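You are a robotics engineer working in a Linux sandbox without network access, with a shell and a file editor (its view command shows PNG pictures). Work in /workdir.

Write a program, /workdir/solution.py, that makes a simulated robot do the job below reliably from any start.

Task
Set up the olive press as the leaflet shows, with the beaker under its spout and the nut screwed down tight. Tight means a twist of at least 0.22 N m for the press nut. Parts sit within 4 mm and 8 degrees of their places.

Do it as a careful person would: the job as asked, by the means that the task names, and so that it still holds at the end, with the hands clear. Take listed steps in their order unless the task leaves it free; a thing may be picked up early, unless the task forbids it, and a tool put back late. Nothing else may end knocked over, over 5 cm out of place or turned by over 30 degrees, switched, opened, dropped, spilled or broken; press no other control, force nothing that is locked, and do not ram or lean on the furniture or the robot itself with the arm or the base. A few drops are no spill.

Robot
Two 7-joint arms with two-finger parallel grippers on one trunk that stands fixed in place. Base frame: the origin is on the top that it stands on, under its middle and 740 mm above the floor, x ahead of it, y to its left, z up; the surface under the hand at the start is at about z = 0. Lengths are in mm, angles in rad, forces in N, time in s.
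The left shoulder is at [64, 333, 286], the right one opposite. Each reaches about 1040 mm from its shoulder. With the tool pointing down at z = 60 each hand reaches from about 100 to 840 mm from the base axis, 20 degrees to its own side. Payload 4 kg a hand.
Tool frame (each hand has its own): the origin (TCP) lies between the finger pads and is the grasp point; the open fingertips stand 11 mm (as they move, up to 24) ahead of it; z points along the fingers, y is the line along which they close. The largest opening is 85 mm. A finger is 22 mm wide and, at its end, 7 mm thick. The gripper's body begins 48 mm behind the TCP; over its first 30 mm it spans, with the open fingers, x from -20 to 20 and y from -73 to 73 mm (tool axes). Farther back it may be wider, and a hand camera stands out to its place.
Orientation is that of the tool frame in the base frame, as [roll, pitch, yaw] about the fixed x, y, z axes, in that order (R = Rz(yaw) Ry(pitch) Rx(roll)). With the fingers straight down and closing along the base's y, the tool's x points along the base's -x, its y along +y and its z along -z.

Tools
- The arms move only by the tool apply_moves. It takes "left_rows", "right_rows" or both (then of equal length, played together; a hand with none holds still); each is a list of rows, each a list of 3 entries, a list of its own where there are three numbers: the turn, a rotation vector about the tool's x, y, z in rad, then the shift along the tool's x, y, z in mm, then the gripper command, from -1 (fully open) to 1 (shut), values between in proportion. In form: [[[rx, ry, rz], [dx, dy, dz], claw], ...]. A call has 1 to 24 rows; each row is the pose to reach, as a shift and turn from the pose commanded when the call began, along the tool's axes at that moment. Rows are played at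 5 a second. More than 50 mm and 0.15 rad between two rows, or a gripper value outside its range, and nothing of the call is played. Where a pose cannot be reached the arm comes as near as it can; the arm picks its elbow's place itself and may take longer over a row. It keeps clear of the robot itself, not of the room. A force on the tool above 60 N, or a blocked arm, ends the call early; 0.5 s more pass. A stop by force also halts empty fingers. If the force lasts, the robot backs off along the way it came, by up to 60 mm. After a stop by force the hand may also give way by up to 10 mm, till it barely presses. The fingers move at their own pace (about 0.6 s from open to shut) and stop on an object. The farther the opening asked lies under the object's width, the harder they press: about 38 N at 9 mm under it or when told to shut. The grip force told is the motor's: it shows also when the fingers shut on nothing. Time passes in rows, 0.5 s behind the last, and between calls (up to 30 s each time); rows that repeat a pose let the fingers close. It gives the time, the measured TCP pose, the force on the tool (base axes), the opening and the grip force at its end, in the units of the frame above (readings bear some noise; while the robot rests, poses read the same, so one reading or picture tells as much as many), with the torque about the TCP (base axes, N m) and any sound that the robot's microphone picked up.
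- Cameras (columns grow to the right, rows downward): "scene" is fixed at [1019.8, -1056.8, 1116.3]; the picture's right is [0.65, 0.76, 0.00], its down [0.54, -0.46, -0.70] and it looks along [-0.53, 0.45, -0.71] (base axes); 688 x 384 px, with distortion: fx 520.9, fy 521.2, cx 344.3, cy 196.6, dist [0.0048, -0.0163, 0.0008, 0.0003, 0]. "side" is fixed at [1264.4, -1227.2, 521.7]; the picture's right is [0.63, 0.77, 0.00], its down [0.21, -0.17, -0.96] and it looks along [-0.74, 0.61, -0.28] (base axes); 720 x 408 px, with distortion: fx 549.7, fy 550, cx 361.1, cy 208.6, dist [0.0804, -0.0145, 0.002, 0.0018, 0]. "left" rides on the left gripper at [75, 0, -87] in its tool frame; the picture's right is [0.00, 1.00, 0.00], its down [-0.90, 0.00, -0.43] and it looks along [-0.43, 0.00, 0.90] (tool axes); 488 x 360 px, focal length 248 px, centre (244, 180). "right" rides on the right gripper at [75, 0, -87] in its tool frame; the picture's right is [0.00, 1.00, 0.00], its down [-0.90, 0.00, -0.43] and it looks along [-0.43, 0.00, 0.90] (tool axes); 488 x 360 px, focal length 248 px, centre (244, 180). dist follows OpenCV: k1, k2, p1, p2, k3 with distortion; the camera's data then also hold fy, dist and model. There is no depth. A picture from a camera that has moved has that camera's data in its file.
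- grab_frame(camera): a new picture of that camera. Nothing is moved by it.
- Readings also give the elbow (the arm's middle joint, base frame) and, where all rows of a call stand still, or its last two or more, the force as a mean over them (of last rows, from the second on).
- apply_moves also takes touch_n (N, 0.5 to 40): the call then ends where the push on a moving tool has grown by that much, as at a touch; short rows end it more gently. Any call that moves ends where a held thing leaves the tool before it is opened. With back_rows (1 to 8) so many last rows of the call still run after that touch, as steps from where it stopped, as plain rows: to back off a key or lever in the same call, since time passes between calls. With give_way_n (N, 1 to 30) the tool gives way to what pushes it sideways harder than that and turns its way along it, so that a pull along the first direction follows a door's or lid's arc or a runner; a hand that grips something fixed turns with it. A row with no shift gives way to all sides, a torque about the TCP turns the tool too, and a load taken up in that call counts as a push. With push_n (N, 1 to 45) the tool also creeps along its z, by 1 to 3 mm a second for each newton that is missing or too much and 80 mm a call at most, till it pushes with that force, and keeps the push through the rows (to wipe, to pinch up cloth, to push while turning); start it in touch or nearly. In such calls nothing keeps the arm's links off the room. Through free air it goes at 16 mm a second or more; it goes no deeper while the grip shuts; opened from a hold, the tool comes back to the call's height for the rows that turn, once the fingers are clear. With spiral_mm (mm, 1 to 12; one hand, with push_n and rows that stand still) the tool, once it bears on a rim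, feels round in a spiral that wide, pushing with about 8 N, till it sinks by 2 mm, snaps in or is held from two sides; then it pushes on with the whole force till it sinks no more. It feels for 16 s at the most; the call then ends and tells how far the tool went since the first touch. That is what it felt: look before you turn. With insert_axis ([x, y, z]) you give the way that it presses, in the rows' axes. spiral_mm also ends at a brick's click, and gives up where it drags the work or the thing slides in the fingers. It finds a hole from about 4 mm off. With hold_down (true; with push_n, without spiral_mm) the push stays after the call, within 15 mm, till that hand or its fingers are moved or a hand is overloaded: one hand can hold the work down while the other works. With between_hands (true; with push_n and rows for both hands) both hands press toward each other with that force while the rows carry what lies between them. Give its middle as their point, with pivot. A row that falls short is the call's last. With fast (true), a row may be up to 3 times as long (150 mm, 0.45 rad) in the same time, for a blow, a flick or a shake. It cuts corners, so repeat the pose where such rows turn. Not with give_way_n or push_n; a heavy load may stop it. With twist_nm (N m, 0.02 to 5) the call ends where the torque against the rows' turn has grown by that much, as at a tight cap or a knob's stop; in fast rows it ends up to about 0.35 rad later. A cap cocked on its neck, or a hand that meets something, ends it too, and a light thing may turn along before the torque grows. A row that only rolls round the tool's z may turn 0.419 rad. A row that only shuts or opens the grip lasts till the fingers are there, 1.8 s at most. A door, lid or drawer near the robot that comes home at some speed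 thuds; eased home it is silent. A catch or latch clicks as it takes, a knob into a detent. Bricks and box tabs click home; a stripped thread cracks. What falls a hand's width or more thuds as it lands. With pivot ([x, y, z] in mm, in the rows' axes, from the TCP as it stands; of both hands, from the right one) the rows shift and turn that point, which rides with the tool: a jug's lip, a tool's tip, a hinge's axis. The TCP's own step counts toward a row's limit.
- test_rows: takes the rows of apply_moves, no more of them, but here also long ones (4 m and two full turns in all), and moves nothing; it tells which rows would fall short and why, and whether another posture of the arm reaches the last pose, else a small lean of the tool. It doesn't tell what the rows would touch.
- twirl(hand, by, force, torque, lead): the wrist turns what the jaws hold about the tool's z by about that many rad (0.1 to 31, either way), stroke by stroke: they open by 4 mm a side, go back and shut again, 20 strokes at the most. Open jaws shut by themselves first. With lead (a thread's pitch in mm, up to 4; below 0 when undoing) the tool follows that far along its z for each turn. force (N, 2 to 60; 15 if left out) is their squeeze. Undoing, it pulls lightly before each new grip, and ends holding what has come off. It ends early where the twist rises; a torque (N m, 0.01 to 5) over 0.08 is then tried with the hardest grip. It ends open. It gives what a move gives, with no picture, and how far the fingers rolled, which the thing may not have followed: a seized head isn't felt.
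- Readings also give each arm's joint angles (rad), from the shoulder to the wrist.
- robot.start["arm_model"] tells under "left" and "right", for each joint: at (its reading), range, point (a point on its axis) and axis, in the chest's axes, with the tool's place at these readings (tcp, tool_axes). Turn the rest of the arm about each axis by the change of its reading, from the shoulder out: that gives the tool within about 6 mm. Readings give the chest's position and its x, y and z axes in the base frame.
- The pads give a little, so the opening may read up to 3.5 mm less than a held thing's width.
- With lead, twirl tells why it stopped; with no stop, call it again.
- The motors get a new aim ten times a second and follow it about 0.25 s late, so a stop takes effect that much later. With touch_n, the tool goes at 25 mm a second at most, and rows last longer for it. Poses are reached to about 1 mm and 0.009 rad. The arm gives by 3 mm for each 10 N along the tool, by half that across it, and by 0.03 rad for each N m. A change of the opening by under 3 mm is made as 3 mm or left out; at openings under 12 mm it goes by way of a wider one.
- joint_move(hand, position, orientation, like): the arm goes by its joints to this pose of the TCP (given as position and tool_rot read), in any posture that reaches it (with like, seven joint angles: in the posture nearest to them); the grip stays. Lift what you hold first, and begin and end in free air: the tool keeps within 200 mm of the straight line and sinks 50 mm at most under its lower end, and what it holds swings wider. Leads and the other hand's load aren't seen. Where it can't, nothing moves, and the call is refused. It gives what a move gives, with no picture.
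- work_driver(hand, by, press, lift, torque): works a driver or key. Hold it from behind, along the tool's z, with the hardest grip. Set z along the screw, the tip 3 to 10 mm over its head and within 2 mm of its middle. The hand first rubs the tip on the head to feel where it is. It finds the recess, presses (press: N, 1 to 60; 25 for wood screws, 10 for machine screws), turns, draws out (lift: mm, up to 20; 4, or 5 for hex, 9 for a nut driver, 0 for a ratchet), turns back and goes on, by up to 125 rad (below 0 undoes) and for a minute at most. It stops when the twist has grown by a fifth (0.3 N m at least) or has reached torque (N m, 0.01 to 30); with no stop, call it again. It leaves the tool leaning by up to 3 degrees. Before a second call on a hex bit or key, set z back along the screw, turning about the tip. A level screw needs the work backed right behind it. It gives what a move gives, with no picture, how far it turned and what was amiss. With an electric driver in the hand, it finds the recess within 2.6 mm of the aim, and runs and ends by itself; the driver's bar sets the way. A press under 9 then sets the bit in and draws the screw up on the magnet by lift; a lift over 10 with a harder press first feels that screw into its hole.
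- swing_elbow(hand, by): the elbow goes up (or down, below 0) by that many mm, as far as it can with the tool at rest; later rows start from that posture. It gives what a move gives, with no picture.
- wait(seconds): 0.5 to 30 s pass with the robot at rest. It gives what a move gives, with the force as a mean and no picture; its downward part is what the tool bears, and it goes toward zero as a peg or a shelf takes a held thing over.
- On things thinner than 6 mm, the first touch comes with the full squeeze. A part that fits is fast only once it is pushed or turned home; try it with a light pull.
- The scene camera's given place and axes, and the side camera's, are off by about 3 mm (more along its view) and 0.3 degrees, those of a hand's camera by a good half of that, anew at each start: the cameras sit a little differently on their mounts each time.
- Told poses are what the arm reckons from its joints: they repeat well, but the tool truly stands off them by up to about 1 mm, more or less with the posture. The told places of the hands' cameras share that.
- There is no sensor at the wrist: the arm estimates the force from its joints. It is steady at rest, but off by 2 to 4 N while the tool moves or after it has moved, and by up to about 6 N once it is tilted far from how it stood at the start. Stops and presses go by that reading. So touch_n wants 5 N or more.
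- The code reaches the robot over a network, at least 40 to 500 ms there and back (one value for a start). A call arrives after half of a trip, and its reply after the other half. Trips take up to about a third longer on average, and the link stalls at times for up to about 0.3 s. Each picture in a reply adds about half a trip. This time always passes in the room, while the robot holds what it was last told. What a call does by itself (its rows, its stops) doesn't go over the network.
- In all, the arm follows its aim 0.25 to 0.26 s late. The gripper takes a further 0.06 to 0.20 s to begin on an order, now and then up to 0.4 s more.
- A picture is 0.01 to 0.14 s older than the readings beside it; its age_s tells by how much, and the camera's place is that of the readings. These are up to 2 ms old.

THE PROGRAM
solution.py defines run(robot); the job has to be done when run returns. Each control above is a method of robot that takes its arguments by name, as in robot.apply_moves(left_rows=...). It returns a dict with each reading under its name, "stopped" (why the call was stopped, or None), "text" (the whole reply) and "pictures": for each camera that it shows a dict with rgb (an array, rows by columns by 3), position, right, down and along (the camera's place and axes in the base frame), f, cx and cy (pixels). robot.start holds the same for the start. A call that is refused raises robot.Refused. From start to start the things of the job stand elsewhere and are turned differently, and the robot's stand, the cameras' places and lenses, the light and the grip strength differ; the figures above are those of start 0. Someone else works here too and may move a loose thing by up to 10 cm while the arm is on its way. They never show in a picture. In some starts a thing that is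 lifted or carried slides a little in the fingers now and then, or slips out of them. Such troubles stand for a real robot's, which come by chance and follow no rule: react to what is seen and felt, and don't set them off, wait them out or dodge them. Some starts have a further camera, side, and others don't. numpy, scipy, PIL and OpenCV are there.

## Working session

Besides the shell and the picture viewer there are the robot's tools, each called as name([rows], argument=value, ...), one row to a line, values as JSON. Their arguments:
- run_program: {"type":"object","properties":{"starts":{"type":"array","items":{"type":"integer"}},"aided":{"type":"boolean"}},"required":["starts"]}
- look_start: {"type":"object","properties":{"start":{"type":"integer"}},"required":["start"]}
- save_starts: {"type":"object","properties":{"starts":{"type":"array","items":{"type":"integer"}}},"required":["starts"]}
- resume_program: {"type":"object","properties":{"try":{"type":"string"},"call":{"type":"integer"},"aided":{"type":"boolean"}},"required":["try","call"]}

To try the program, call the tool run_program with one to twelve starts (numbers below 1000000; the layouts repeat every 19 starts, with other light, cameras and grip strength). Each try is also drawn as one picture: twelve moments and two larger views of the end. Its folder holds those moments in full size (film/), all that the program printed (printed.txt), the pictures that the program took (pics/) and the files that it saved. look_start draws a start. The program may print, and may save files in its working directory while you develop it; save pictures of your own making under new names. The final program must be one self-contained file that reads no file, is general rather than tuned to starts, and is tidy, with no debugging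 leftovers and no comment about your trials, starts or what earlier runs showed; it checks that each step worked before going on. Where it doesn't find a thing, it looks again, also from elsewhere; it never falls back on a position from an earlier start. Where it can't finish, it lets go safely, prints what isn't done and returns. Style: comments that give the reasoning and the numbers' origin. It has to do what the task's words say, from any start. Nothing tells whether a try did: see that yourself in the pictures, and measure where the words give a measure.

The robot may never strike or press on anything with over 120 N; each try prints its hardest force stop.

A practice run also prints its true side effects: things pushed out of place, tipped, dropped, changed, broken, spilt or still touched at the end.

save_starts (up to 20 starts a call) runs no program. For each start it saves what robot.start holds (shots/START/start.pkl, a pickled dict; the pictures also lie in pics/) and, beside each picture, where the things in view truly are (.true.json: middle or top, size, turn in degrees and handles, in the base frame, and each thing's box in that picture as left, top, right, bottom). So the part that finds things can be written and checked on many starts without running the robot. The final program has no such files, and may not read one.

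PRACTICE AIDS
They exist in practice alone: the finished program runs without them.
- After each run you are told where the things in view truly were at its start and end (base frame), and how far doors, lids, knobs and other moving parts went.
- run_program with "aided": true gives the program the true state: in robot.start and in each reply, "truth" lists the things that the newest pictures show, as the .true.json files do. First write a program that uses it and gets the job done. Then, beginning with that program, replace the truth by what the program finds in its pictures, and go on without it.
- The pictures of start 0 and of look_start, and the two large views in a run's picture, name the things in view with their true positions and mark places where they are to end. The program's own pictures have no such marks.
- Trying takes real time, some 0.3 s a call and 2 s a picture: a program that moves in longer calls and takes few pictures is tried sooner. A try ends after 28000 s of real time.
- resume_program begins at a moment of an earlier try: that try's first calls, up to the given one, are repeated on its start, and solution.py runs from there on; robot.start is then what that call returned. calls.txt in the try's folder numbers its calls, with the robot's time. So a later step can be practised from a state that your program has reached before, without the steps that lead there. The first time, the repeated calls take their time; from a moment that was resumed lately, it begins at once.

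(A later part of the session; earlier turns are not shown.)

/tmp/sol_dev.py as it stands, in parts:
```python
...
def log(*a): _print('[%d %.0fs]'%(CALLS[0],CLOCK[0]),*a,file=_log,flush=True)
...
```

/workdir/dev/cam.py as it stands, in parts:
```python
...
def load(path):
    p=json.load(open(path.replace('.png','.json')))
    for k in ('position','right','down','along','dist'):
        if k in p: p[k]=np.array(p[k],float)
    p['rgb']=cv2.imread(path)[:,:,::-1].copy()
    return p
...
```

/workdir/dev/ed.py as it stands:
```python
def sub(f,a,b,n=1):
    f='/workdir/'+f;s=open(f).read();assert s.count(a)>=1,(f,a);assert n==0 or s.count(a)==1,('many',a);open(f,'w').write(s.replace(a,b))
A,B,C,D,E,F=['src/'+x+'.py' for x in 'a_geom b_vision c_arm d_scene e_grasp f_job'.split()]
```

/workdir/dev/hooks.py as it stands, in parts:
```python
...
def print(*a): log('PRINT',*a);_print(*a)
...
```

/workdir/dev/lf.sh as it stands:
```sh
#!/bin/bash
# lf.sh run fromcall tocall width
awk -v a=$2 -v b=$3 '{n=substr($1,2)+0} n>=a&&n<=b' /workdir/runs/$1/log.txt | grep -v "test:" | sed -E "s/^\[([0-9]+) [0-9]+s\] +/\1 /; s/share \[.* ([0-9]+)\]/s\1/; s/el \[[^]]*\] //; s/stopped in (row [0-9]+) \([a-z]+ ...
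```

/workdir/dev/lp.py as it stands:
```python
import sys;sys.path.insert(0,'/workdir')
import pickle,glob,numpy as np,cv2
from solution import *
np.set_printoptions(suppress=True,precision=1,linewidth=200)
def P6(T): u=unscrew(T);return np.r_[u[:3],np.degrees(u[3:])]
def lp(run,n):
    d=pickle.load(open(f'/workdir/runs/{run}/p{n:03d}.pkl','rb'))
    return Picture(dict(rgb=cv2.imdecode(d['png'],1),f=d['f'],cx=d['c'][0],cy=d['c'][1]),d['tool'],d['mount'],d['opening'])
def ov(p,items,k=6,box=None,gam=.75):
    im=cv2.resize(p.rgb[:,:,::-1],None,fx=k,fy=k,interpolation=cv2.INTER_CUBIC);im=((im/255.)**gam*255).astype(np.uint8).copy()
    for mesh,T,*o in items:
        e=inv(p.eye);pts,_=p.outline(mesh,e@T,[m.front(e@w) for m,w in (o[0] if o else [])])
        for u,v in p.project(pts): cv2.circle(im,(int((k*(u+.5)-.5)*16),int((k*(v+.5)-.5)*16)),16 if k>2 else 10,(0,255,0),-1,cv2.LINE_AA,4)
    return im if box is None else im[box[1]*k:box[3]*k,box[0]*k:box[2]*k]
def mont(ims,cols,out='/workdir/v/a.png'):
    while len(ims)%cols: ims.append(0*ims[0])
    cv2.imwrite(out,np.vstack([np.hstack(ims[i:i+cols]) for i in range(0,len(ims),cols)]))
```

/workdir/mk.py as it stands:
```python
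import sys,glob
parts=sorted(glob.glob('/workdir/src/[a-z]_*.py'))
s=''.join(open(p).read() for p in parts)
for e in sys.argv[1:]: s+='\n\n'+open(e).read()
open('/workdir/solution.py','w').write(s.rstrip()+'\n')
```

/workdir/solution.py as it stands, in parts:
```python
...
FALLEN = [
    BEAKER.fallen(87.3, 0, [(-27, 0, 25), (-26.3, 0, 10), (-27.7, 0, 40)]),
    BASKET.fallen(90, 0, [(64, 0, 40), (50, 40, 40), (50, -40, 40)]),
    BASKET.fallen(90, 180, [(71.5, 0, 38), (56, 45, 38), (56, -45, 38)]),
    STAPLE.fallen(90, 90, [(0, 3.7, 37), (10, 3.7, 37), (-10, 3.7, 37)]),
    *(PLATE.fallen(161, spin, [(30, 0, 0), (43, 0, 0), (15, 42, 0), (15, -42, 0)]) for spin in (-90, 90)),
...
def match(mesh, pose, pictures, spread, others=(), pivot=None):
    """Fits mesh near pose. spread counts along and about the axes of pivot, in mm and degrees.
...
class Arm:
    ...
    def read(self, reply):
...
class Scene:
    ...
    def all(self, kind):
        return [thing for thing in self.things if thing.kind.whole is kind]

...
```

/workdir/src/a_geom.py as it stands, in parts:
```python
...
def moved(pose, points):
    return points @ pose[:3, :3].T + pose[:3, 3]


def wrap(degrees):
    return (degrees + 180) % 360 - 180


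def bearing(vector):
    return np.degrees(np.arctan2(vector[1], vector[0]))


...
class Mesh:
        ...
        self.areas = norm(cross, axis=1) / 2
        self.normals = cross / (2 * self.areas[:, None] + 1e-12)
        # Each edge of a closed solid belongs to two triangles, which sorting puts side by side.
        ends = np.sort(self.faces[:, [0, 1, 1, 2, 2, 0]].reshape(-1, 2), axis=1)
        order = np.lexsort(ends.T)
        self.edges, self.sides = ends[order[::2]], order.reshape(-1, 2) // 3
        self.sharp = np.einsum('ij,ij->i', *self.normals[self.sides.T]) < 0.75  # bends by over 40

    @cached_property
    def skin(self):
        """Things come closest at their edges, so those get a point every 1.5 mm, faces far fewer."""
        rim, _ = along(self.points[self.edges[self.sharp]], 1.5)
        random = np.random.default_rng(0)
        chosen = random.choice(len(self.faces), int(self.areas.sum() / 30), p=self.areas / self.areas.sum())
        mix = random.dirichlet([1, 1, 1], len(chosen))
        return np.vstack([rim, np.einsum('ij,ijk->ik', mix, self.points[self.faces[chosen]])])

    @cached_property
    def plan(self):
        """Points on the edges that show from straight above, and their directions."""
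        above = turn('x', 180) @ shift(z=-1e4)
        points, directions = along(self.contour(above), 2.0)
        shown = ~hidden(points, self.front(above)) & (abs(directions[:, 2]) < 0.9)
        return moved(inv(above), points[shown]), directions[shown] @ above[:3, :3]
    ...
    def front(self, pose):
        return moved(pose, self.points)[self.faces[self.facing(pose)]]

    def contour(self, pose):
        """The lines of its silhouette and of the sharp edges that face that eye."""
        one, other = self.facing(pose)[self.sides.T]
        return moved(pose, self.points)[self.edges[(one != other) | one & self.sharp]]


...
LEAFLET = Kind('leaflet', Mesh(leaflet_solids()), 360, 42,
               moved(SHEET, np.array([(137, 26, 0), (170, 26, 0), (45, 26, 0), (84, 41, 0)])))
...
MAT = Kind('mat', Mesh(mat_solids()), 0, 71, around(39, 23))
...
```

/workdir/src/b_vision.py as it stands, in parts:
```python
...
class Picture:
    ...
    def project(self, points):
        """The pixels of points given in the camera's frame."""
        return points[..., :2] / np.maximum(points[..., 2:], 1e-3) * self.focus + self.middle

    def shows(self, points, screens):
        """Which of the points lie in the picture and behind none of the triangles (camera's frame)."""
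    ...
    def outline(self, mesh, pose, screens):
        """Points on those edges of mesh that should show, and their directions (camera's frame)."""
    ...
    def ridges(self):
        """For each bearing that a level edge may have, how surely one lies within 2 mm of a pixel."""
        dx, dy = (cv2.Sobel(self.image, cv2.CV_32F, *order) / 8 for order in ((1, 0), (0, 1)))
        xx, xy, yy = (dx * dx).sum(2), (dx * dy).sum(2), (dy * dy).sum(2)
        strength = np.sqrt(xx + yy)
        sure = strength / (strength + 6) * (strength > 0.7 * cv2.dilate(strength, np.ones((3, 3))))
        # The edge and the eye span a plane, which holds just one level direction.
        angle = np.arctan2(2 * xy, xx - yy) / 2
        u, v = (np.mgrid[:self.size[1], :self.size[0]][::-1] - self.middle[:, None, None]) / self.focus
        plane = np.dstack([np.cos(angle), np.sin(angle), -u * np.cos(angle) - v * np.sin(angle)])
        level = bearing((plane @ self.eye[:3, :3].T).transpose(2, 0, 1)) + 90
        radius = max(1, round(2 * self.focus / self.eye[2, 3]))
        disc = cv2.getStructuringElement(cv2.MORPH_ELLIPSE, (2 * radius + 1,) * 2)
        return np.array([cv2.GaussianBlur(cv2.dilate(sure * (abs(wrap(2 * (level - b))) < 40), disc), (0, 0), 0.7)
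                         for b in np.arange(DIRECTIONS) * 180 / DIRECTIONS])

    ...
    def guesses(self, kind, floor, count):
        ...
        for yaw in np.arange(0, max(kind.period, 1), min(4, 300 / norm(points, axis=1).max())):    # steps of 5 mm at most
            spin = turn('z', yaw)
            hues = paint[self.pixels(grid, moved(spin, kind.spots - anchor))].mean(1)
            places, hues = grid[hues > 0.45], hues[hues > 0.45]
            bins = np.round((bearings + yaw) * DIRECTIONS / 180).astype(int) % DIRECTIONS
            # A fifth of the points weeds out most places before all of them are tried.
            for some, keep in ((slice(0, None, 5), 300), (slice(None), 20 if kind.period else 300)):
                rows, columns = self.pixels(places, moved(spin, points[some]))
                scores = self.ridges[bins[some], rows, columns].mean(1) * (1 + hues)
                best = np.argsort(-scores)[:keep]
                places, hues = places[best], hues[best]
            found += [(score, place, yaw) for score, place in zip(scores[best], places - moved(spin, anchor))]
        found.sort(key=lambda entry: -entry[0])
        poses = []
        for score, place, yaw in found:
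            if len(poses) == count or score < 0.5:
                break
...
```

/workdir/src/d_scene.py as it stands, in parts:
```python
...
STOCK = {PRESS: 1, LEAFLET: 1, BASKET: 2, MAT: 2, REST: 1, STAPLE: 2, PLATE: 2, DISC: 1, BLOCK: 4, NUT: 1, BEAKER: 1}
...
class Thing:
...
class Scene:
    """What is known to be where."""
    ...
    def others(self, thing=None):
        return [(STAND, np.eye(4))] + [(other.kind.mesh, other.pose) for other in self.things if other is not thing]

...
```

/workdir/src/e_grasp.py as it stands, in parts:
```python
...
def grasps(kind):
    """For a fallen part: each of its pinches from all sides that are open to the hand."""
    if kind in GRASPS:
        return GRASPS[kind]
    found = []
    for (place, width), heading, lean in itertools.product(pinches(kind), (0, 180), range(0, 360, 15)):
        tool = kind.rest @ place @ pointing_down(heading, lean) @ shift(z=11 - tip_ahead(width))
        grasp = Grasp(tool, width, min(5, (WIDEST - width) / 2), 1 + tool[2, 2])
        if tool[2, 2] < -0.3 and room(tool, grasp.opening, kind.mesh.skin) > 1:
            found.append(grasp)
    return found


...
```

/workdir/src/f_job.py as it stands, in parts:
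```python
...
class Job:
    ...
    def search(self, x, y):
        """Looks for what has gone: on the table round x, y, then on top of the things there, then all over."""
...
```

View /workdir/v/a.png

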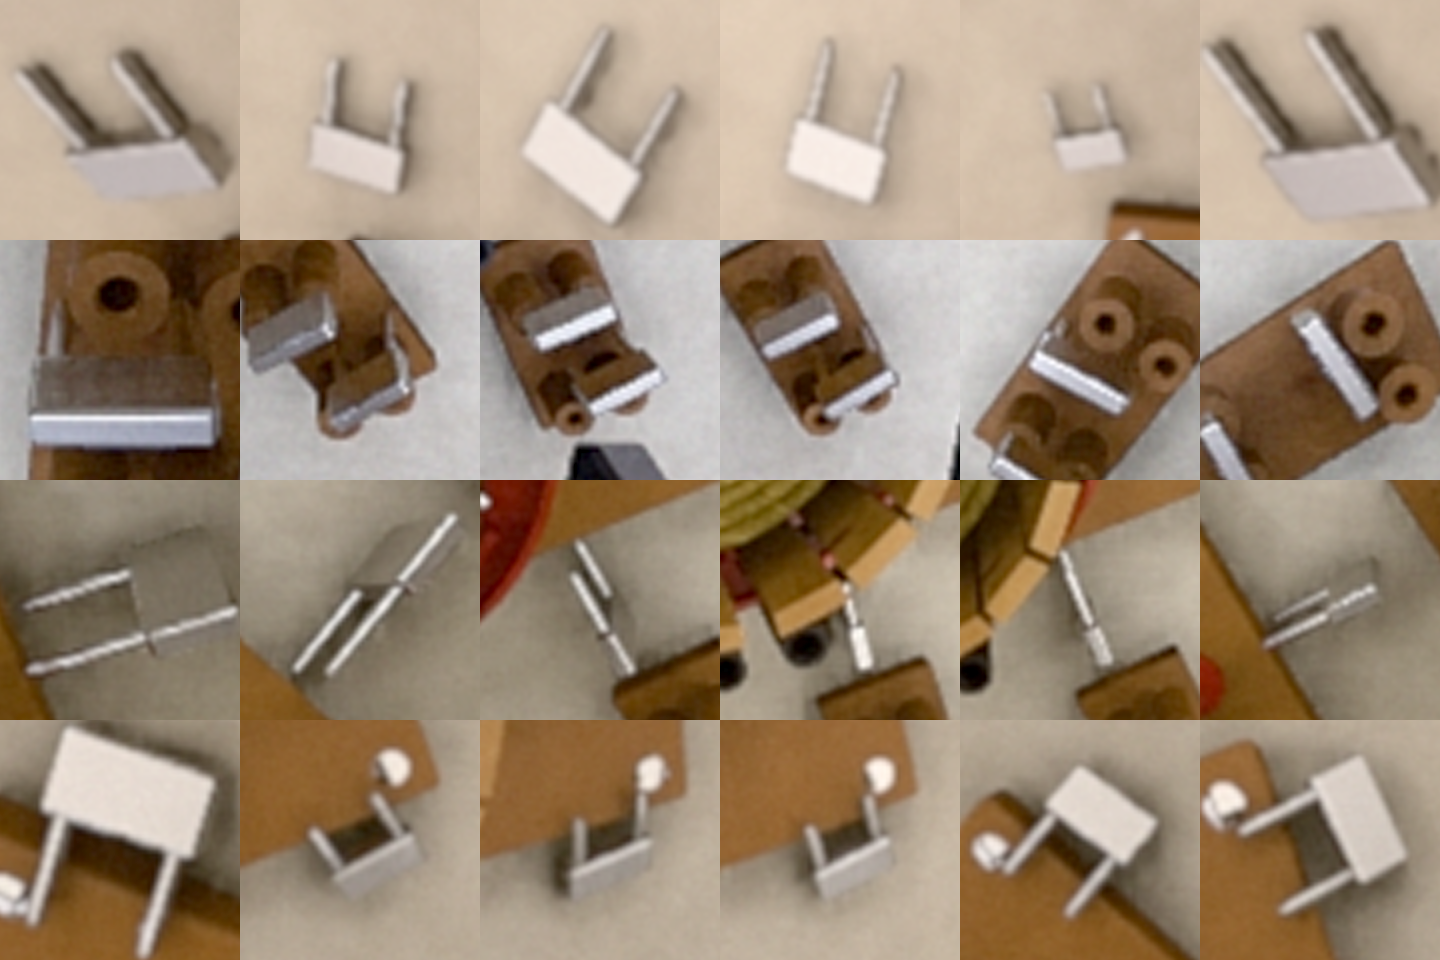

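```bash
cd /workdir && echo 65; dev/lf.sh 026_start65 215 520 | grep -v "^[0-9]* r [0-9]* [\[{].*w 85" | grep -v STATE;  dev/lf.sh 026_start65 900 1130 | grep -v "^[0-9]* r [0-9]* [\[{].*w 85" | grep -v "inspect [bs]"| grep -v STATE; echo 66; dev/lf.sh 026_start66 560 800 | grep -v "^[0-9]* r [0-9]* [\[{].*w 85" | grep -v "inspect b"| grep -v STATE
```

```text
65
220 DROP mat at [319.1 -394.2 236.1] 6 of 8 w 0.0
220 PRINT Setback: forced drop.
225 TRUTH odd ('filled press mat', [360.0, -413.0, 64.0], 41.0, 45, [13.0, 116.0])
237 inspect beaker fresh [126.2 4.7 16.8 -0.2 -0.3 -0.8] misfit 5.6 s82 SECOND LOOK
237 inspect mat fresh [0.8 -0.5 76.6 0. 0.1 -0.1] misfit 1.4 s100 SECOND LOOK
248 review 2 {'lacks': ['mat']}
263 plan beaker to [372. -350.] right at [370.3 -345.4 16.8] lean 0 room 18.0/19.6 ease 6/6
270 r 13 t9 [372.9 -346.3 112.9] F [1.4 -0.7 2.7] w 70.5 0.8 STOP row 3 force
270 PRINT Setback: the right arm did not arrive 
275 TRUTH odd ('filled press mat', [363.0, -412.0, 63.0], 43.0, 43, [11.0, 115.0])
288 inspect beaker fresh [122.2 9. 16.6 -0.4 1.1 -0.7] misfit 11.0 s86 SECOND LOOK
300 plan beaker to [372. -350.] right at [366.3 -341.2 16.6] lean 0 room 14.7/19.6 ease 7/6
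306 r 16 t9 [370.7 -342.5 116.2] F [0.9 -0.7 1.8] w 70.5 0.6 STOP row 6 force
306 PRINT Setback: the right arm did not arrive 
311 TRUTH odd ('filled press mat', [365.0, -414.0, 62.0], 43.0, 42, [10.0, 114.0])
323 inspect beaker fresh [122.3 8.8 16.3 -0.4 1.1 -0.7] misfit 10.7 s87 SECOND LOOK
335 plan beaker to [372. -350.] right at [366.4 -341.4 16.3] lean 20 room 13.4/12.1 ease 3/4
344 r 13 t9 [371.2 -340.2 100.9] F [2.2 0.1 1.3] w 70.5 0.6 STOP row 7 force
344 PRINT Setback: the right arm did not arrive 
349 TRUTH odd ('filled press mat', [365.0, -414.0, 62.0], 43.0, 42, [11.0, 114.0])
362 inspect beaker fresh [122.2 9.5 16.7 -0.4 0.8 -0.7] misfit 11.5 s87 SECOND LOOK
374 plan beaker to [372. -350.] right at [366.3 -340.6 16.7] lean 0 room 14.2/19.6 ease 7/6
384 held [-0.7 0. -0.3 0.8 -0. 0. ] s90 w 55.1
389 DROP beaker at [386.6 -340.4 97.3] 1 of 2 w 0.0
389 PRINT Setback: forced drop.
406 inspect beaker fresh [148. 30. 16.9 0.1 0.7 4.7] misfit 36.1 s96 SECOND LOOK
420 inspect mat fresh [0.9 -0.6 76.4 0.2 0.1 -0.1] misfit 1.5 s99 SECOND LOOK
433 plan beaker to [372. -350.] right at [392.1 -320.2 16.9] lean 20 room 15.0/12.1 ease 20/4
445 held [0.1 0. 0.3 0.3 -0.7 0.1] s90 w 54.1
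449 held [-0.1 0. 0.5 0.5 -0.6 0.2] s87 w 54.1
453 held [-0.1 -0. 0.4 0.4 -0.5 0. ] s91 w 54.1
460 inspect beaker fresh [128.4 0.5 16.2 -0.2 0.3 -150. ] misfit 1.0 s97 
461 plan mat right at [254. -334.8 95.8] lean -30 room 3.6/3.1 ease 17/25
478 held [0. 0. -0. -0. 0. -0.] s97 w 0.0
478 PRINT Setback: the mat is not in the fingers.
483 inspect beaker fresh [128.8 -0.7 16.4 0. -0.4 -150. ] misfit 1.3 s97 
498 inspect mat fresh [14.1 14. 98.1 -0. 0.2 30.1] misfit 19.9 s65 SECOND LOOK
509 review 2 {'moved': [('staple rest', 2.7)]}
914 inspect half plate fresh [3. 0.9 121.3 -0.1 0.4 179.8] misfit 3.3 s72 SECOND LOOK
915 plan half plate right at [247.1 -349. 121.3] lean -11 room -0.4/2.4 ease 8/8
926 held [0. 0. 0. -0. -0. 0.] s72 w 0.0
926 PRINT Setback: the half plate is not in the fingers.
954 r 6 [202.3 -364.8 345.3] F [0.8 0.4 0.4] w 84.8 0.2 
955 r 3 [202.9 -367.4 345.3] F [1.5 2.2 1.7] w 84.8 0.1 
956 r 0 {'seconds': 0.5} [202.9 -367.4 345.3] F [1.5 2.2 1.7] w 84.8 0.0 
957 inspect half plate fresh [3.1 0. 121.3 0.1 0.1 -179.9] misfit 3.2 s75 SECOND LOOK
969 plan half plate right at [247.2 -349.9 121.3] lean -11 room -0.4/2.4 ease 8/8
978 held [0. 0. 0. -0. -0. 0.] s75 w 0.0
978 PRINT Setback: the half plate is not in the fingers.
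1009 inspect half plate fresh [3. 0. 121.4 0.3 0. -180. ] misfit 3.0 s72 SECOND LOOK
1021 plan half plate right at [481.5 -161.3 1.1] lean 0 room 20.0/10.1 ease 10/14
1034 held [-0.2 0.2 -0.5 -0.1 0.2 0.3] s93 w 8.1
1040 r 0 {'seconds': 2} [335.9 -317.8 214.3] F [1.1 1.1 1.5] w 22.1 0.0 heard: thud, thud
1042 DROP half plate at [308. -348.2 176.1] 18 of 24 w 0.0
1042 PRINT Setback: forced drop.
1047 TRUTH odd ('half plate', [1026.0, 74.0, -724.0], 75.0, 139, [-755.0, -692.0])
1061 inspect half plate fresh [-0.5 0.6 118.9 -1.1 6.6 179.6] misfit 5.8 s76 SECOND LOOK
1072 review 2 {'lacks': ['half plate']}
1087 PRINT Setback: no arm can move the half plate.
1106 inspect half plate fresh [-1.1 0.3 118.8 -1.3 6.8 179.4] misfit 6.0 s77 SECOND LOOK
1118 PRINT Setback: no arm can move the half plate.
66
561 l 1 [97.1 -99.7 310.3] F [0.4 -0.1 0.1] w 24.0 0.1 heard: thud
564 DROP basket half at [158. -133.2 230.1] 1 of 7 w 0.0
564 PRINT Setback: forced drop.
569 TRUTH odd ('basket half', [86.0, 40.0, 43.0], -150.0, 90, [-40.0, 125.0])
586 inspect mat fresh [1. 0.1 100.1 0.4 0. -0. ] misfit 2.0 s88 SECOND LOOK
593 TRUTH odd ('basket half', [86.0, 40.0, 43.0], -151.0, 90, [-39.0, 125.0])
598 TRUTH odd ('basket half', [86.0, 40.0, 43.0], -151.0, 90, [-39.0, 124.0])
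598 review 2 {'new': [(1, [127.0, 17.0, 0.0])]}
606 plan basket half to [422. 207.] right at [210.5 -564.4 0.2] lean 20 room 20.0/20.0 ease 10/30
611 TRUTH odd ('basket half', [86.0, 40.0, 42.0], -151.0, 90, [-39.0, 124.0])
611 review 1 {'moved': [('staple rest', 3.2), ('staple', 3.5)]}
617 held [1.1 0.1 -0.1 -0.6 -0.8 1.1] s78 w 9.2
625 held [1.2 0.2 0.1 -0.6 -0.8 1. ] s74 w 9.2
628 held [0.9 0.2 0.6 -0.6 -0.4 1.1] s74 w 9.2
638 TRUTH odd ('basket half', [86.0, 40.0, 42.0], -151.0, 90, [-39.0, 123.0])
639 review 1 {'new': [('basket half', [424.0, 208.0, 0.0])]}
647 plan basket half left at [424. 208.5 0.2] lean 20 room 20.0/7.4 ease 16/32
654 TRUTH odd ('basket half', [86.0, 40.0, 42.0], -152.0, 90, [-38.0, 123.0])
660 held [-0. 0. 0.2 0.5 0.4 -0.3] s81 w 8.8
666 held [-0.2 0. 0.1 0.5 0.6 -0.2] s79 w 8.8
668 REFUSED apply_moves row 1 steps farther than a row can; nothing moved
668 PRINT Setback: row 1 steps farther than a row can; nothing moved.
674 l 10 t9 [382.5 261.6 86.2] F [0.7 -1.3 -1.6] w 8.8 28.1 STOP row 10 force
682 TRUTH odd ('basket half', [87.0, 41.0, 42.0], -152.0, 90, [-38.0, 122.0])
696 plan basket half left at [423.7 206. -0. ] lean 32 room 20.0/7.4 ease 10/17
708 held [-0.1 0.6 0.4 2.1 0. -0.5] s87 w 9.9
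714 held [-2.4 0.2 2.6 1.5 3.5 0.3] s87 w 9.2
718 held [-2.3 0.3 2.3 1.4 3.5 0.2] s85 w 9.2
725 TRUTH odd ('basket half', [87.0, 41.0, 42.0], -153.0, 90, [-37.0, 121.0])
731 plan basket half FALLEN1 w26 tilt0 to [217. 260.] right at [127. 17.4 0.4] lean -15 room 20.0/20.0 ease 45/21
739 TRUTH odd ('basket half', [87.0, 41.0, 42.0], -153.0, 90, [-37.0, 120.0])
745 held [0. 0. 0. 0. 0. -0.] s85 w 0.0
745 PRINT Setback: the basket half is not in the fingers.
780 TRUTH odd ('basket half', [87.0, 41.0, 42.0], -153.0, 90, [-36.0, 120.0])
786 TRUTH odd ('basket half', [87.0, 41.0, 41.0], -153.0, 90, [-36.0, 119.0])
791 review 2 {'new': [(1, [129.0, 18.0, 2.0])]}
792 plan basket half FALLEN1 w26 tilt0 to [217. 260.] right at [129.2 18.3 2.4] lean -15 room 20.0/20.0 ease 46/21
```

```bash
cd /workdir && grep -h "FALLEN" runs/026_start{64,65,68,69,70,71}/log.txt | grep -v staple | cut -c1-140; grep -A3 -B3 "^66[78] " runs/026_start66/joints.txt | cut -c1-120; python3 - <<'E'
import glob,re,collections,numpy as np
D=collections.defaultdict(list)
for f in glob.glob('runs/02[0456]_start*/log.txt'):
    for l in open(f):
        m=re.search(r'inspect (\D+?) (fresh|other) .*share \[(.*?)\] ?(SECOND)?',l)
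        if m: s=list(map(int,m[3].split()));D[m[1],m[2],bool(m[4])].append(max(s))
for k in sorted(D): print(k,len(D[k]),np.sort(D[k])[:6],np.percentile(D[k],[25,50,75]))
E
```

```text
[411 649s] plan basket half FALLEN1 w26 tilt0 to [ 446. -620.] right at [ 371.1 -541.2    3.4] lean 29 room 20.0/16.5 ease 42/46
[1059 1713s] plan nut FALLEN8 w34 tilt59  left at [423.2 -53.4  -0. ] lean -45 room 3.9/20.0 ease 25/15
[1114 1838s] plan nut FALLEN8 w34 tilt60  right at [422.7 -41.2   7.6] lean 60 room 18.3/6.7 ease 8/47
[1160 1915s] plan nut FALLEN8 w34 tilt60  right at [423.5 -41.8   7.7] lean -45 room 19.8/20.0 ease 39/7
[682 1249s] plan basket half FALLEN1 w26 tilt0 to [360. 266.] right at [  39.1 -223.3    0.6] lean -44 room 20.0/20.0 ease 48/26
[188 274s] plan beaker FALLEN0 w55 tilt30 to [414. 220.] right at [ 110.4 -491.6   71.9] lean 18 room 7.7/7.0 ease 3/16
[270 426s] plan beaker FALLEN0 w55 tilt0 to [387. 242.] right at [ 323.4 -610.2    0.1] lean -27 room 18.9/20.0 ease 43/27
[746 1148s] plan basket half FALLEN1 w26 tilt0 to [ 446. -640.] right at [ 380.9 -454.4    2.1] lean 29 room 20.0/14.0 ease 32/47
663 apply l 1117.2 [ 264 -259  318] [ 72  35  18  60 -27  77  59] [140 100 629]
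664 apply l 1118.7 [ 184 -321  318] [ 82  39  20  53 -27  76  45] [101  68 613]
665 wait r 1119.8 [ 350 -740  399] [-47  27  16  55  -7  99   5] [ 189 -474  659]
667 apply l 1122.2 [ 184 -322  319] [ 82  39  20  53 -27  76  45] [101  68 613]
669 apply l 1123.3 [ 184 -322  319] [ 82  39  20  53 -27  76  45] [101  68 613]
670 apply l 1127.1 [ 322 -193  278] [ 64  33  17  71 -29  72  75] [166 127 639]
671 apply l 1129.8 [412  -7 208] [ 42  30  17  89 -30  68 111] [222 191 649]
('basket half', 'fresh', False) 41 [70 70 71 72 72 73] [79. 85. 90.]
('basket half', 'fresh', True) 25 [68 76 78 79 79 80] [81. 81. 84.]
('basket half', 'other', False) 50 [69 73 73 73 73 73] [82. 88. 92.]
('basket half', 'other', True) 9 [80 82 82 83 83 84] [82. 83. 84.]
('beaker', 'fresh', False) 33 [84 89 89 92 92 92] [94. 96. 97.]
('beaker', 'fresh', True) 49 [76 77 81 82 82 83] [84. 86. 89.]
('block', 'fresh', False) 29 [93 94 95 96 97 98] [ 98. 100. 100.]
('block', 'fresh', True) 5 [ 91  94  97  98 100] [94. 97. 98.]
('block', 'other', False) 16 [93 94 95 96 96 97] [ 96.  97. 100.]
('block', 'other', True) 2 [89 95] [90.5 92.  93.5]
('half plate', 'fresh', False) 19 [87 87 88 90 90 91] [90.5 94.  95. ]
('half plate', 'fresh', True) 15 [72 75 76 76 77 79] [76.5 82.  85. ]
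('half plate', 'other', False) 26 [46 46 46 46 46 46] [46. 89. 96.]
('mat', 'fresh', False) 49 [89 90 92 92 92 93] [95. 98. 99.]
('mat', 'fresh', True) 65 [64 67 69 86 86 87] [91. 94. 98.]
('nut', 'fresh', False) 7 [92 92 94 94 95 95] [93. 94. 95.]
('staple', 'fresh', False) 18 [81 84 91 91 91 92] [91.25 94.5  96.  ]
('staple', 'fresh', True) 23 [61 72 74 80 85 90] [90.5 94.  95. ]
('staple', 'other', False) 66 [32 39 39 44 44 45] [86.  88.5 97. ]
('staple', 'other', True) 6 [80 84 88 91 92 93] [85.   89.5  91.75]
('thrust disc', 'fresh', False) 8 [78 86 88 88 89 96] [87.5 88.5 96. ]
```

```bash
cd /workdir && export OMP_NUM_THREADS=1 PYTHONPATH=$PYTHONPATH:dev && cat > dev/crops.py <<'E'
from lp import *
def crops(specs,h=60,k=2,cols=6):
  ims=[]
  for r,a,b,c in specs:
    row=[]
    for n in sorted(int(f[-7:-4]) for f in glob.glob(f'runs/{r}/p[0-9][0-9][0-9].pkl')):
        if a<=n<=b:
            p=lp(r,n);q=moved(inv(p.eye),np.array([c],float));u,v=p.project(q)[0].astype(int)
            if p.shows(q,p.hand)[0]: u=np.clip(u,h,488-h);v=np.clip(v,h,360-h);row.append((q[0,2],n,ov(p,[],k,(u-h,v-h,u+h,v+h))))
    print(r,[(n,int(d)) for d,n,_ in row]);row=[x[2] for x in row][:cols];ims+=row+[0*row[0]]*(cols-len(row))
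  mont(ims,cols)
E
python3 -c "
from crops import *
crops([('026_start66',565,745,(86,40,43)),('026_start65',221,262,(360,-413,64))],90,2,4)"
```

```text
026_start66 [(569, 360), (598, 279), (690, 399), (739, 211), (745, 184)]
026_start65 [(230, 244), (237, 290), (243, 282), (248, 285), (254, 264), (262, 303)]
```

View /workdir/v/a.png

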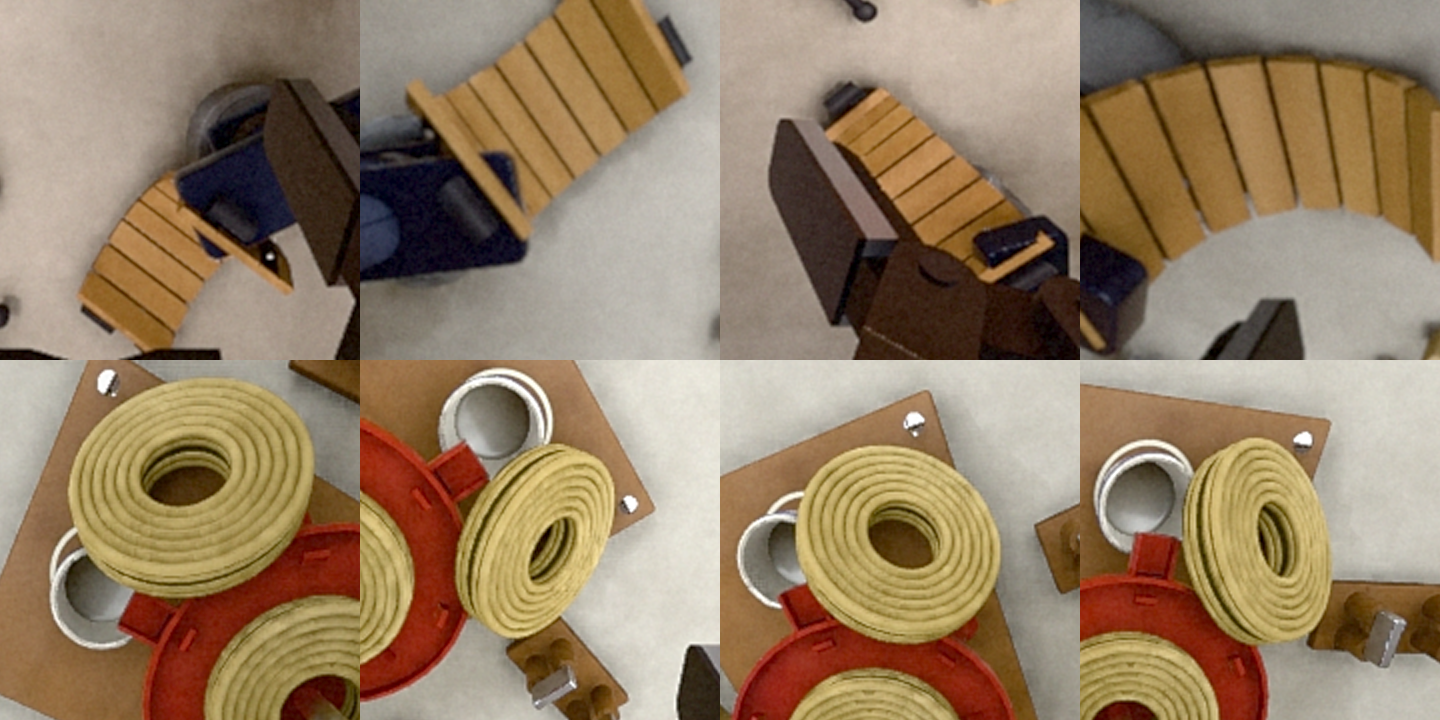

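```bash
cd /workdir && export OMP_NUM_THREADS=1 PYTHONPATH=$PYTHONPATH:dev && cp -r src src_old4 && cp solution.py sol_old4.py && cat > dev/cases.py <<'E'
# collects (run, kind, pictures, known things, truth) after each drop of the aided runs
import sys;sys.path.insert(0,'/workdir')
import re,glob,pickle,numpy as np
import sol_old4 as O
N={'oil beaker':'beaker','filled press mat':'mat','basket half':'basket half','basket staple':'staple','half plate':'half plate','press block':'block','thrust disc':'thrust disc','press nut':'nut'}
out=[]
for r in sorted(glob.glob('runs/026_start*')):
    L=open(r+'/log.txt').read().split('\n');kind=None
    for i,l in enumerate(L):
        m=re.match(r'\[(\d+) \d+s\] plan (.*?) +(FALLEN|to \[|right|left)',l)
        if m: kind=m[2]
        m=re.match(r'\[(\d+) .*(DROP|PRINT Setback: the \w+ arm did not.*held thing left)',l)
        if not m: continue
        a=int(m[1]);s=next(re.match(r'\[(\d+) \d+s\] STATE (\d+)',x) for x in L[i:] if 'STATE' in x);b=int(s[1])
        S=pickle.load(open(f'{r}/state{int(s[2]):02d}.pkl','rb'))
        ns=[n for n in sorted(int(f[1:-4]) for f in [x.split('/')[-1] for x in glob.glob(r+'/p[0-9]*.pkl')]) if a<=n<=b]
        T={}
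        for n in ns:
            try: T.update({tuple(np.round(np.array(t['centre'])/6)):t for t in pickle.load(open(f'{r}/t{n:03d}.pkl','rb')) if N.get(t['name'])==kind})
            except FileNotFoundError: pass
        xy=pickle.load(open(f'{r}/p{ns[0]:03d}.pkl','rb'))['tool'][:2,3]
        things=[((n,np.array(P),lo) if isinstance(n,str) else (O.FALLEN[n].name,np.array(P)@O.FALLEN[n].rest,lo)) for n,P,lo in S['things']]
        prev=pickle.load(open(f'{r}/state{int(s[2])-1:02d}.pkl','rb'))['things']
        keep=[t for t in things if t[0]!=kind or any(n==kind and np.linalg.norm(np.array(P)[:3,3]-t[1][:3,3])<6 for n,P,lo in prev)]
        K={k.name:k for k in O.STOCK}[kind];mid=lambda P:O.moved(P,(K.mesh.points.min(0)+K.mesh.points.max(0))/2)
        tr=[t for t in T.values() if all(t2[0]!=kind or np.linalg.norm(mid(t2[1])-t['centre'])>9 for t2 in keep)]
        if not tr or tr[0]['centre'][2]<0: continue
        t=tr[0];out.append(dict(run=r[5:],kind=kind,ns=ns,xy=xy,things=keep,centre=np.array(t['centre']),tilt=t.get('tilt',0)))
        print(len(out)-1,r[-2:],kind,len(ns),xy.round(),t['centre'],t.get('tilt',0),len(tr))
pickle.dump(out,open('dev/cases.pkl','wb'))
E
python3 dev/cases.py
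```

```text
0 64 beaker 3 [ 322. -593.] [325.0, -593.0, 23.0] 0 1
1 64 basket half 7 [ 395. -477.] [383.0, -502.0, 37.0] 90 1
2 64 half plate 2 [ 202. -299.] [214.0, -300.0, 137.0] 0 1
3 64 block 9 [ 315. -139.] [295.0, -112.0, 12.0] 0 1
4 64 thrust disc 9 [ 352. -453.] [354.0, -453.0, 15.0] 10 1
5 64 nut 12 [ 285. -251.] [425.0, -54.0, 17.0] 90 1
6 65 mat 7 [ 342. -365.] [360.0, -413.0, 64.0] 45 1
7 65 beaker 7 [ 388. -341.] [393.0, -320.0, 39.0] 0 1
8 65 basket half 5 [ 186. -232.] [142.0, -599.0, 40.0] 0 2
9 66 beaker 5 [ 398. -573.] [404.0, -629.0, 26.0] 86 1
10 66 mat 7 [ 412. -487.] [376.0, -513.0, 30.0] 21 1
11 66 mat 7 [ 338. -505.] [361.0, -510.0, 28.0] 18 1
12 66 basket half 5 [  97. -100.] [86.0, 40.0, 43.0] 90 1
13 67 beaker 3 [ 396. -428.] [381.0, -425.0, 31.0] 33 1
14 67 staple 11 [ 316. -515.] [314.0, -508.0, 35.0] 0 1
15 68 beaker 5 [ 305. -581.] [337.0, -629.0, 26.0] 86 1
16 68 mat 7 [ 429. -547.] [416.0, -596.0, 24.0] 13 1
17 68 basket half 7 [ 396. -476.] [378.0, -427.0, 45.0] 72 1
18 68 staple 10 [ 302. -559.] [445.0, -448.0, 4.0] 90 1
19 69 staple 9 [ 324. -490.] [397.0, -414.0, 14.0] 118 1
20 69 beaker 7 [ 399. -301.] [404.0, -274.0, 39.0] 0 1
21 69 staple 18 [ 249. -366.] [309.0, -427.0, 4.0] 90 1
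22 70 beaker 3 [ 232. -672.] [232.0, -672.0, 23.0] 0 1
23 70 basket half 7 [197. -65.] [120.0, -111.0, 40.0] 0 1
24 70 staple 11 [ 342. -407.] [292.0, -432.0, 17.0] 90 1
25 71 beaker 3 [ 221. -672.] [224.0, -670.0, 23.0] 0 1
26 71 mat 5 [ 412. -419.] [398.0, -443.0, 21.0] 10 1
27 71 basket half 7 [143.  -6.] [148.0, -66.0, 40.0] 0 1
28 71 staple 7 [ 284. -438.] [338.0, -482.0, 4.0] 90 1
```

```bash
cd /workdir && export OMP_NUM_THREADS=1 PYTHONPATH=$PYTHONPATH:dev && python3 - <<'E'
from ed import *
sub(B,'''    @cached_property
    def ridges(self):
        """For each bearing that a level edge may have, how surely one lies within 2 mm of a pixel."""
        dx, dy = (cv2.Sobel(self.image, cv2.CV_32F, *order) / 8 for order in ((1, 0), (0, 1)))
        xx, xy, yy = (dx * dx).sum(2), (dx * dy).sum(2), (dy * dy).sum(2)
        strength = np.sqrt(xx + yy)
        sure = strength / (strength + 6) * (strength > 0.7 * cv2.dilate(strength, np.ones((3, 3))))
''','''    @cached_property
    def edges(self):
        """For each pixel, how surely an edge runs through it, and its bearing if it is a level one."""
        dx, dy = (cv2.Sobel(self.image, cv2.CV_32F, *order) / 8 for order in ((1, 0), (0, 1)))
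        xx, xy, yy = (dx * dx).sum(2), (dx * dy).sum(2), (dy * dy).sum(2)
        strength = np.sqrt(xx + yy)
        sure = strength / (strength + 6) * (strength > 0.7 * cv2.dilate(strength, np.ones((3, 3))))
''')
sub(B,'''        level = bearing((plane @ self.eye[:3, :3].T).transpose(2, 0, 1)) + 90
        radius = max(1, round(2 * self.focus / self.eye[2, 3]))
''','''        return sure, bearing((plane @ self.eye[:3, :3].T).transpose(2, 0, 1)) + 90

    def ridges(self, mm, wanted=1):
        """For each bearing, how surely one of the wanted edges lies within mm of a pixel."""
        sure, level = self.edges[0] * wanted, self.edges[1]
        radius = max(1, round(mm * self.focus / self.eye[2, 3]))
''')
sub(B,"cv2.GaussianBlur(cv2.dilate(sure * (abs(wrap(2 * (level - b))) < 40), disc), (0, 0), 0.7)","cv2.GaussianBlur(cv2.dilate(sure * (abs(wrap(2 * (level - b))) < 40), disc), (0, 0), 0.35 * mm)")
sub(B,"        found = []\n        for yaw in","        found, ridges = [], self.ridges(2)\n        for yaw in")
sub(B,"scores = self.ridges[bins","scores = ridges[bins")
E
python3 mk.py; cat > dev/h.py <<'E'
from lp import *
import time
K={k.name:k for k in STOCK}
CASES=pickle.load(open('/workdir/dev/cases.pkl','rb'))
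def case(i):
    c=CASES[i];sc=Scene();sc.things=[Thing(K[n],T,l) for n,T,l in c['things']]
    P=[lp(c['run'],n) for n in c['ns']]
    def good(p):
        q=moved(inv(p.eye),np.array([[*c['xy'],20.]]));return p.shows(q,p.hand[:0])[0]
    return c,sc,K[c['kind']],[p for p in P if good(p)][-5:]
def cover(p,triangles):
    mask=np.zeros(p.size[::-1],np.uint8)
    for corners in np.clip(p.project(triangles[(triangles[...,2]>5).all(1)]),-2e4,2e4).round().astype(np.int32): cv2.fillConvexPoly(mask,corners,1)
    return mask
def unexplained(sc,p):
    eye=inv(p.eye);screens=[m.front(eye@T) for m,T in sc.others()]
    busy=[p.hand,screens[0]]+[s for s,t in zip(screens[1:],sc.things) if t.kind in(LEAFLET,MAT)]
    mask=cover(p,np.vstack(busy))
    for m,T in sc.others():
        for a,b in p.project(m.contour(eye@T)[(m.contour(eye@T)[...,2]>5).all(1)]).clip(-2e4,2e4).round().astype(int) if 0 else []: pass
        u,v=p.project(p.outline(m,eye@T,[])[0]).round().astype(int).T;mask[v,u]=1
    return 1-cv2.dilate(mask,np.ones((5,5)))
if __name__=='__main__':
    ims=[]
    for i in map(int,sys.argv[1:]):
        c,sc,k,P=case(i);p=P[-1];t0=time.time();w=unexplained(sc,p);print(len(P),time.time()-t0)
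        s=p.edges[0]*w;ims+=[ov(p,[],1),np.dstack([(255*s).astype(np.uint8)]*2+[(255*s+40*(1-w)).astype(np.uint8)])]
    mont(ims,4)
E
python3 dev/h.py 14 18 19 24 6 1
```

```text
5 0.012459754943847656
5 0.01505136489868164
5 0.024343013763427734
5 0.014730691909790039
5 0.015506505966186523
5 0.018631458282470703
```

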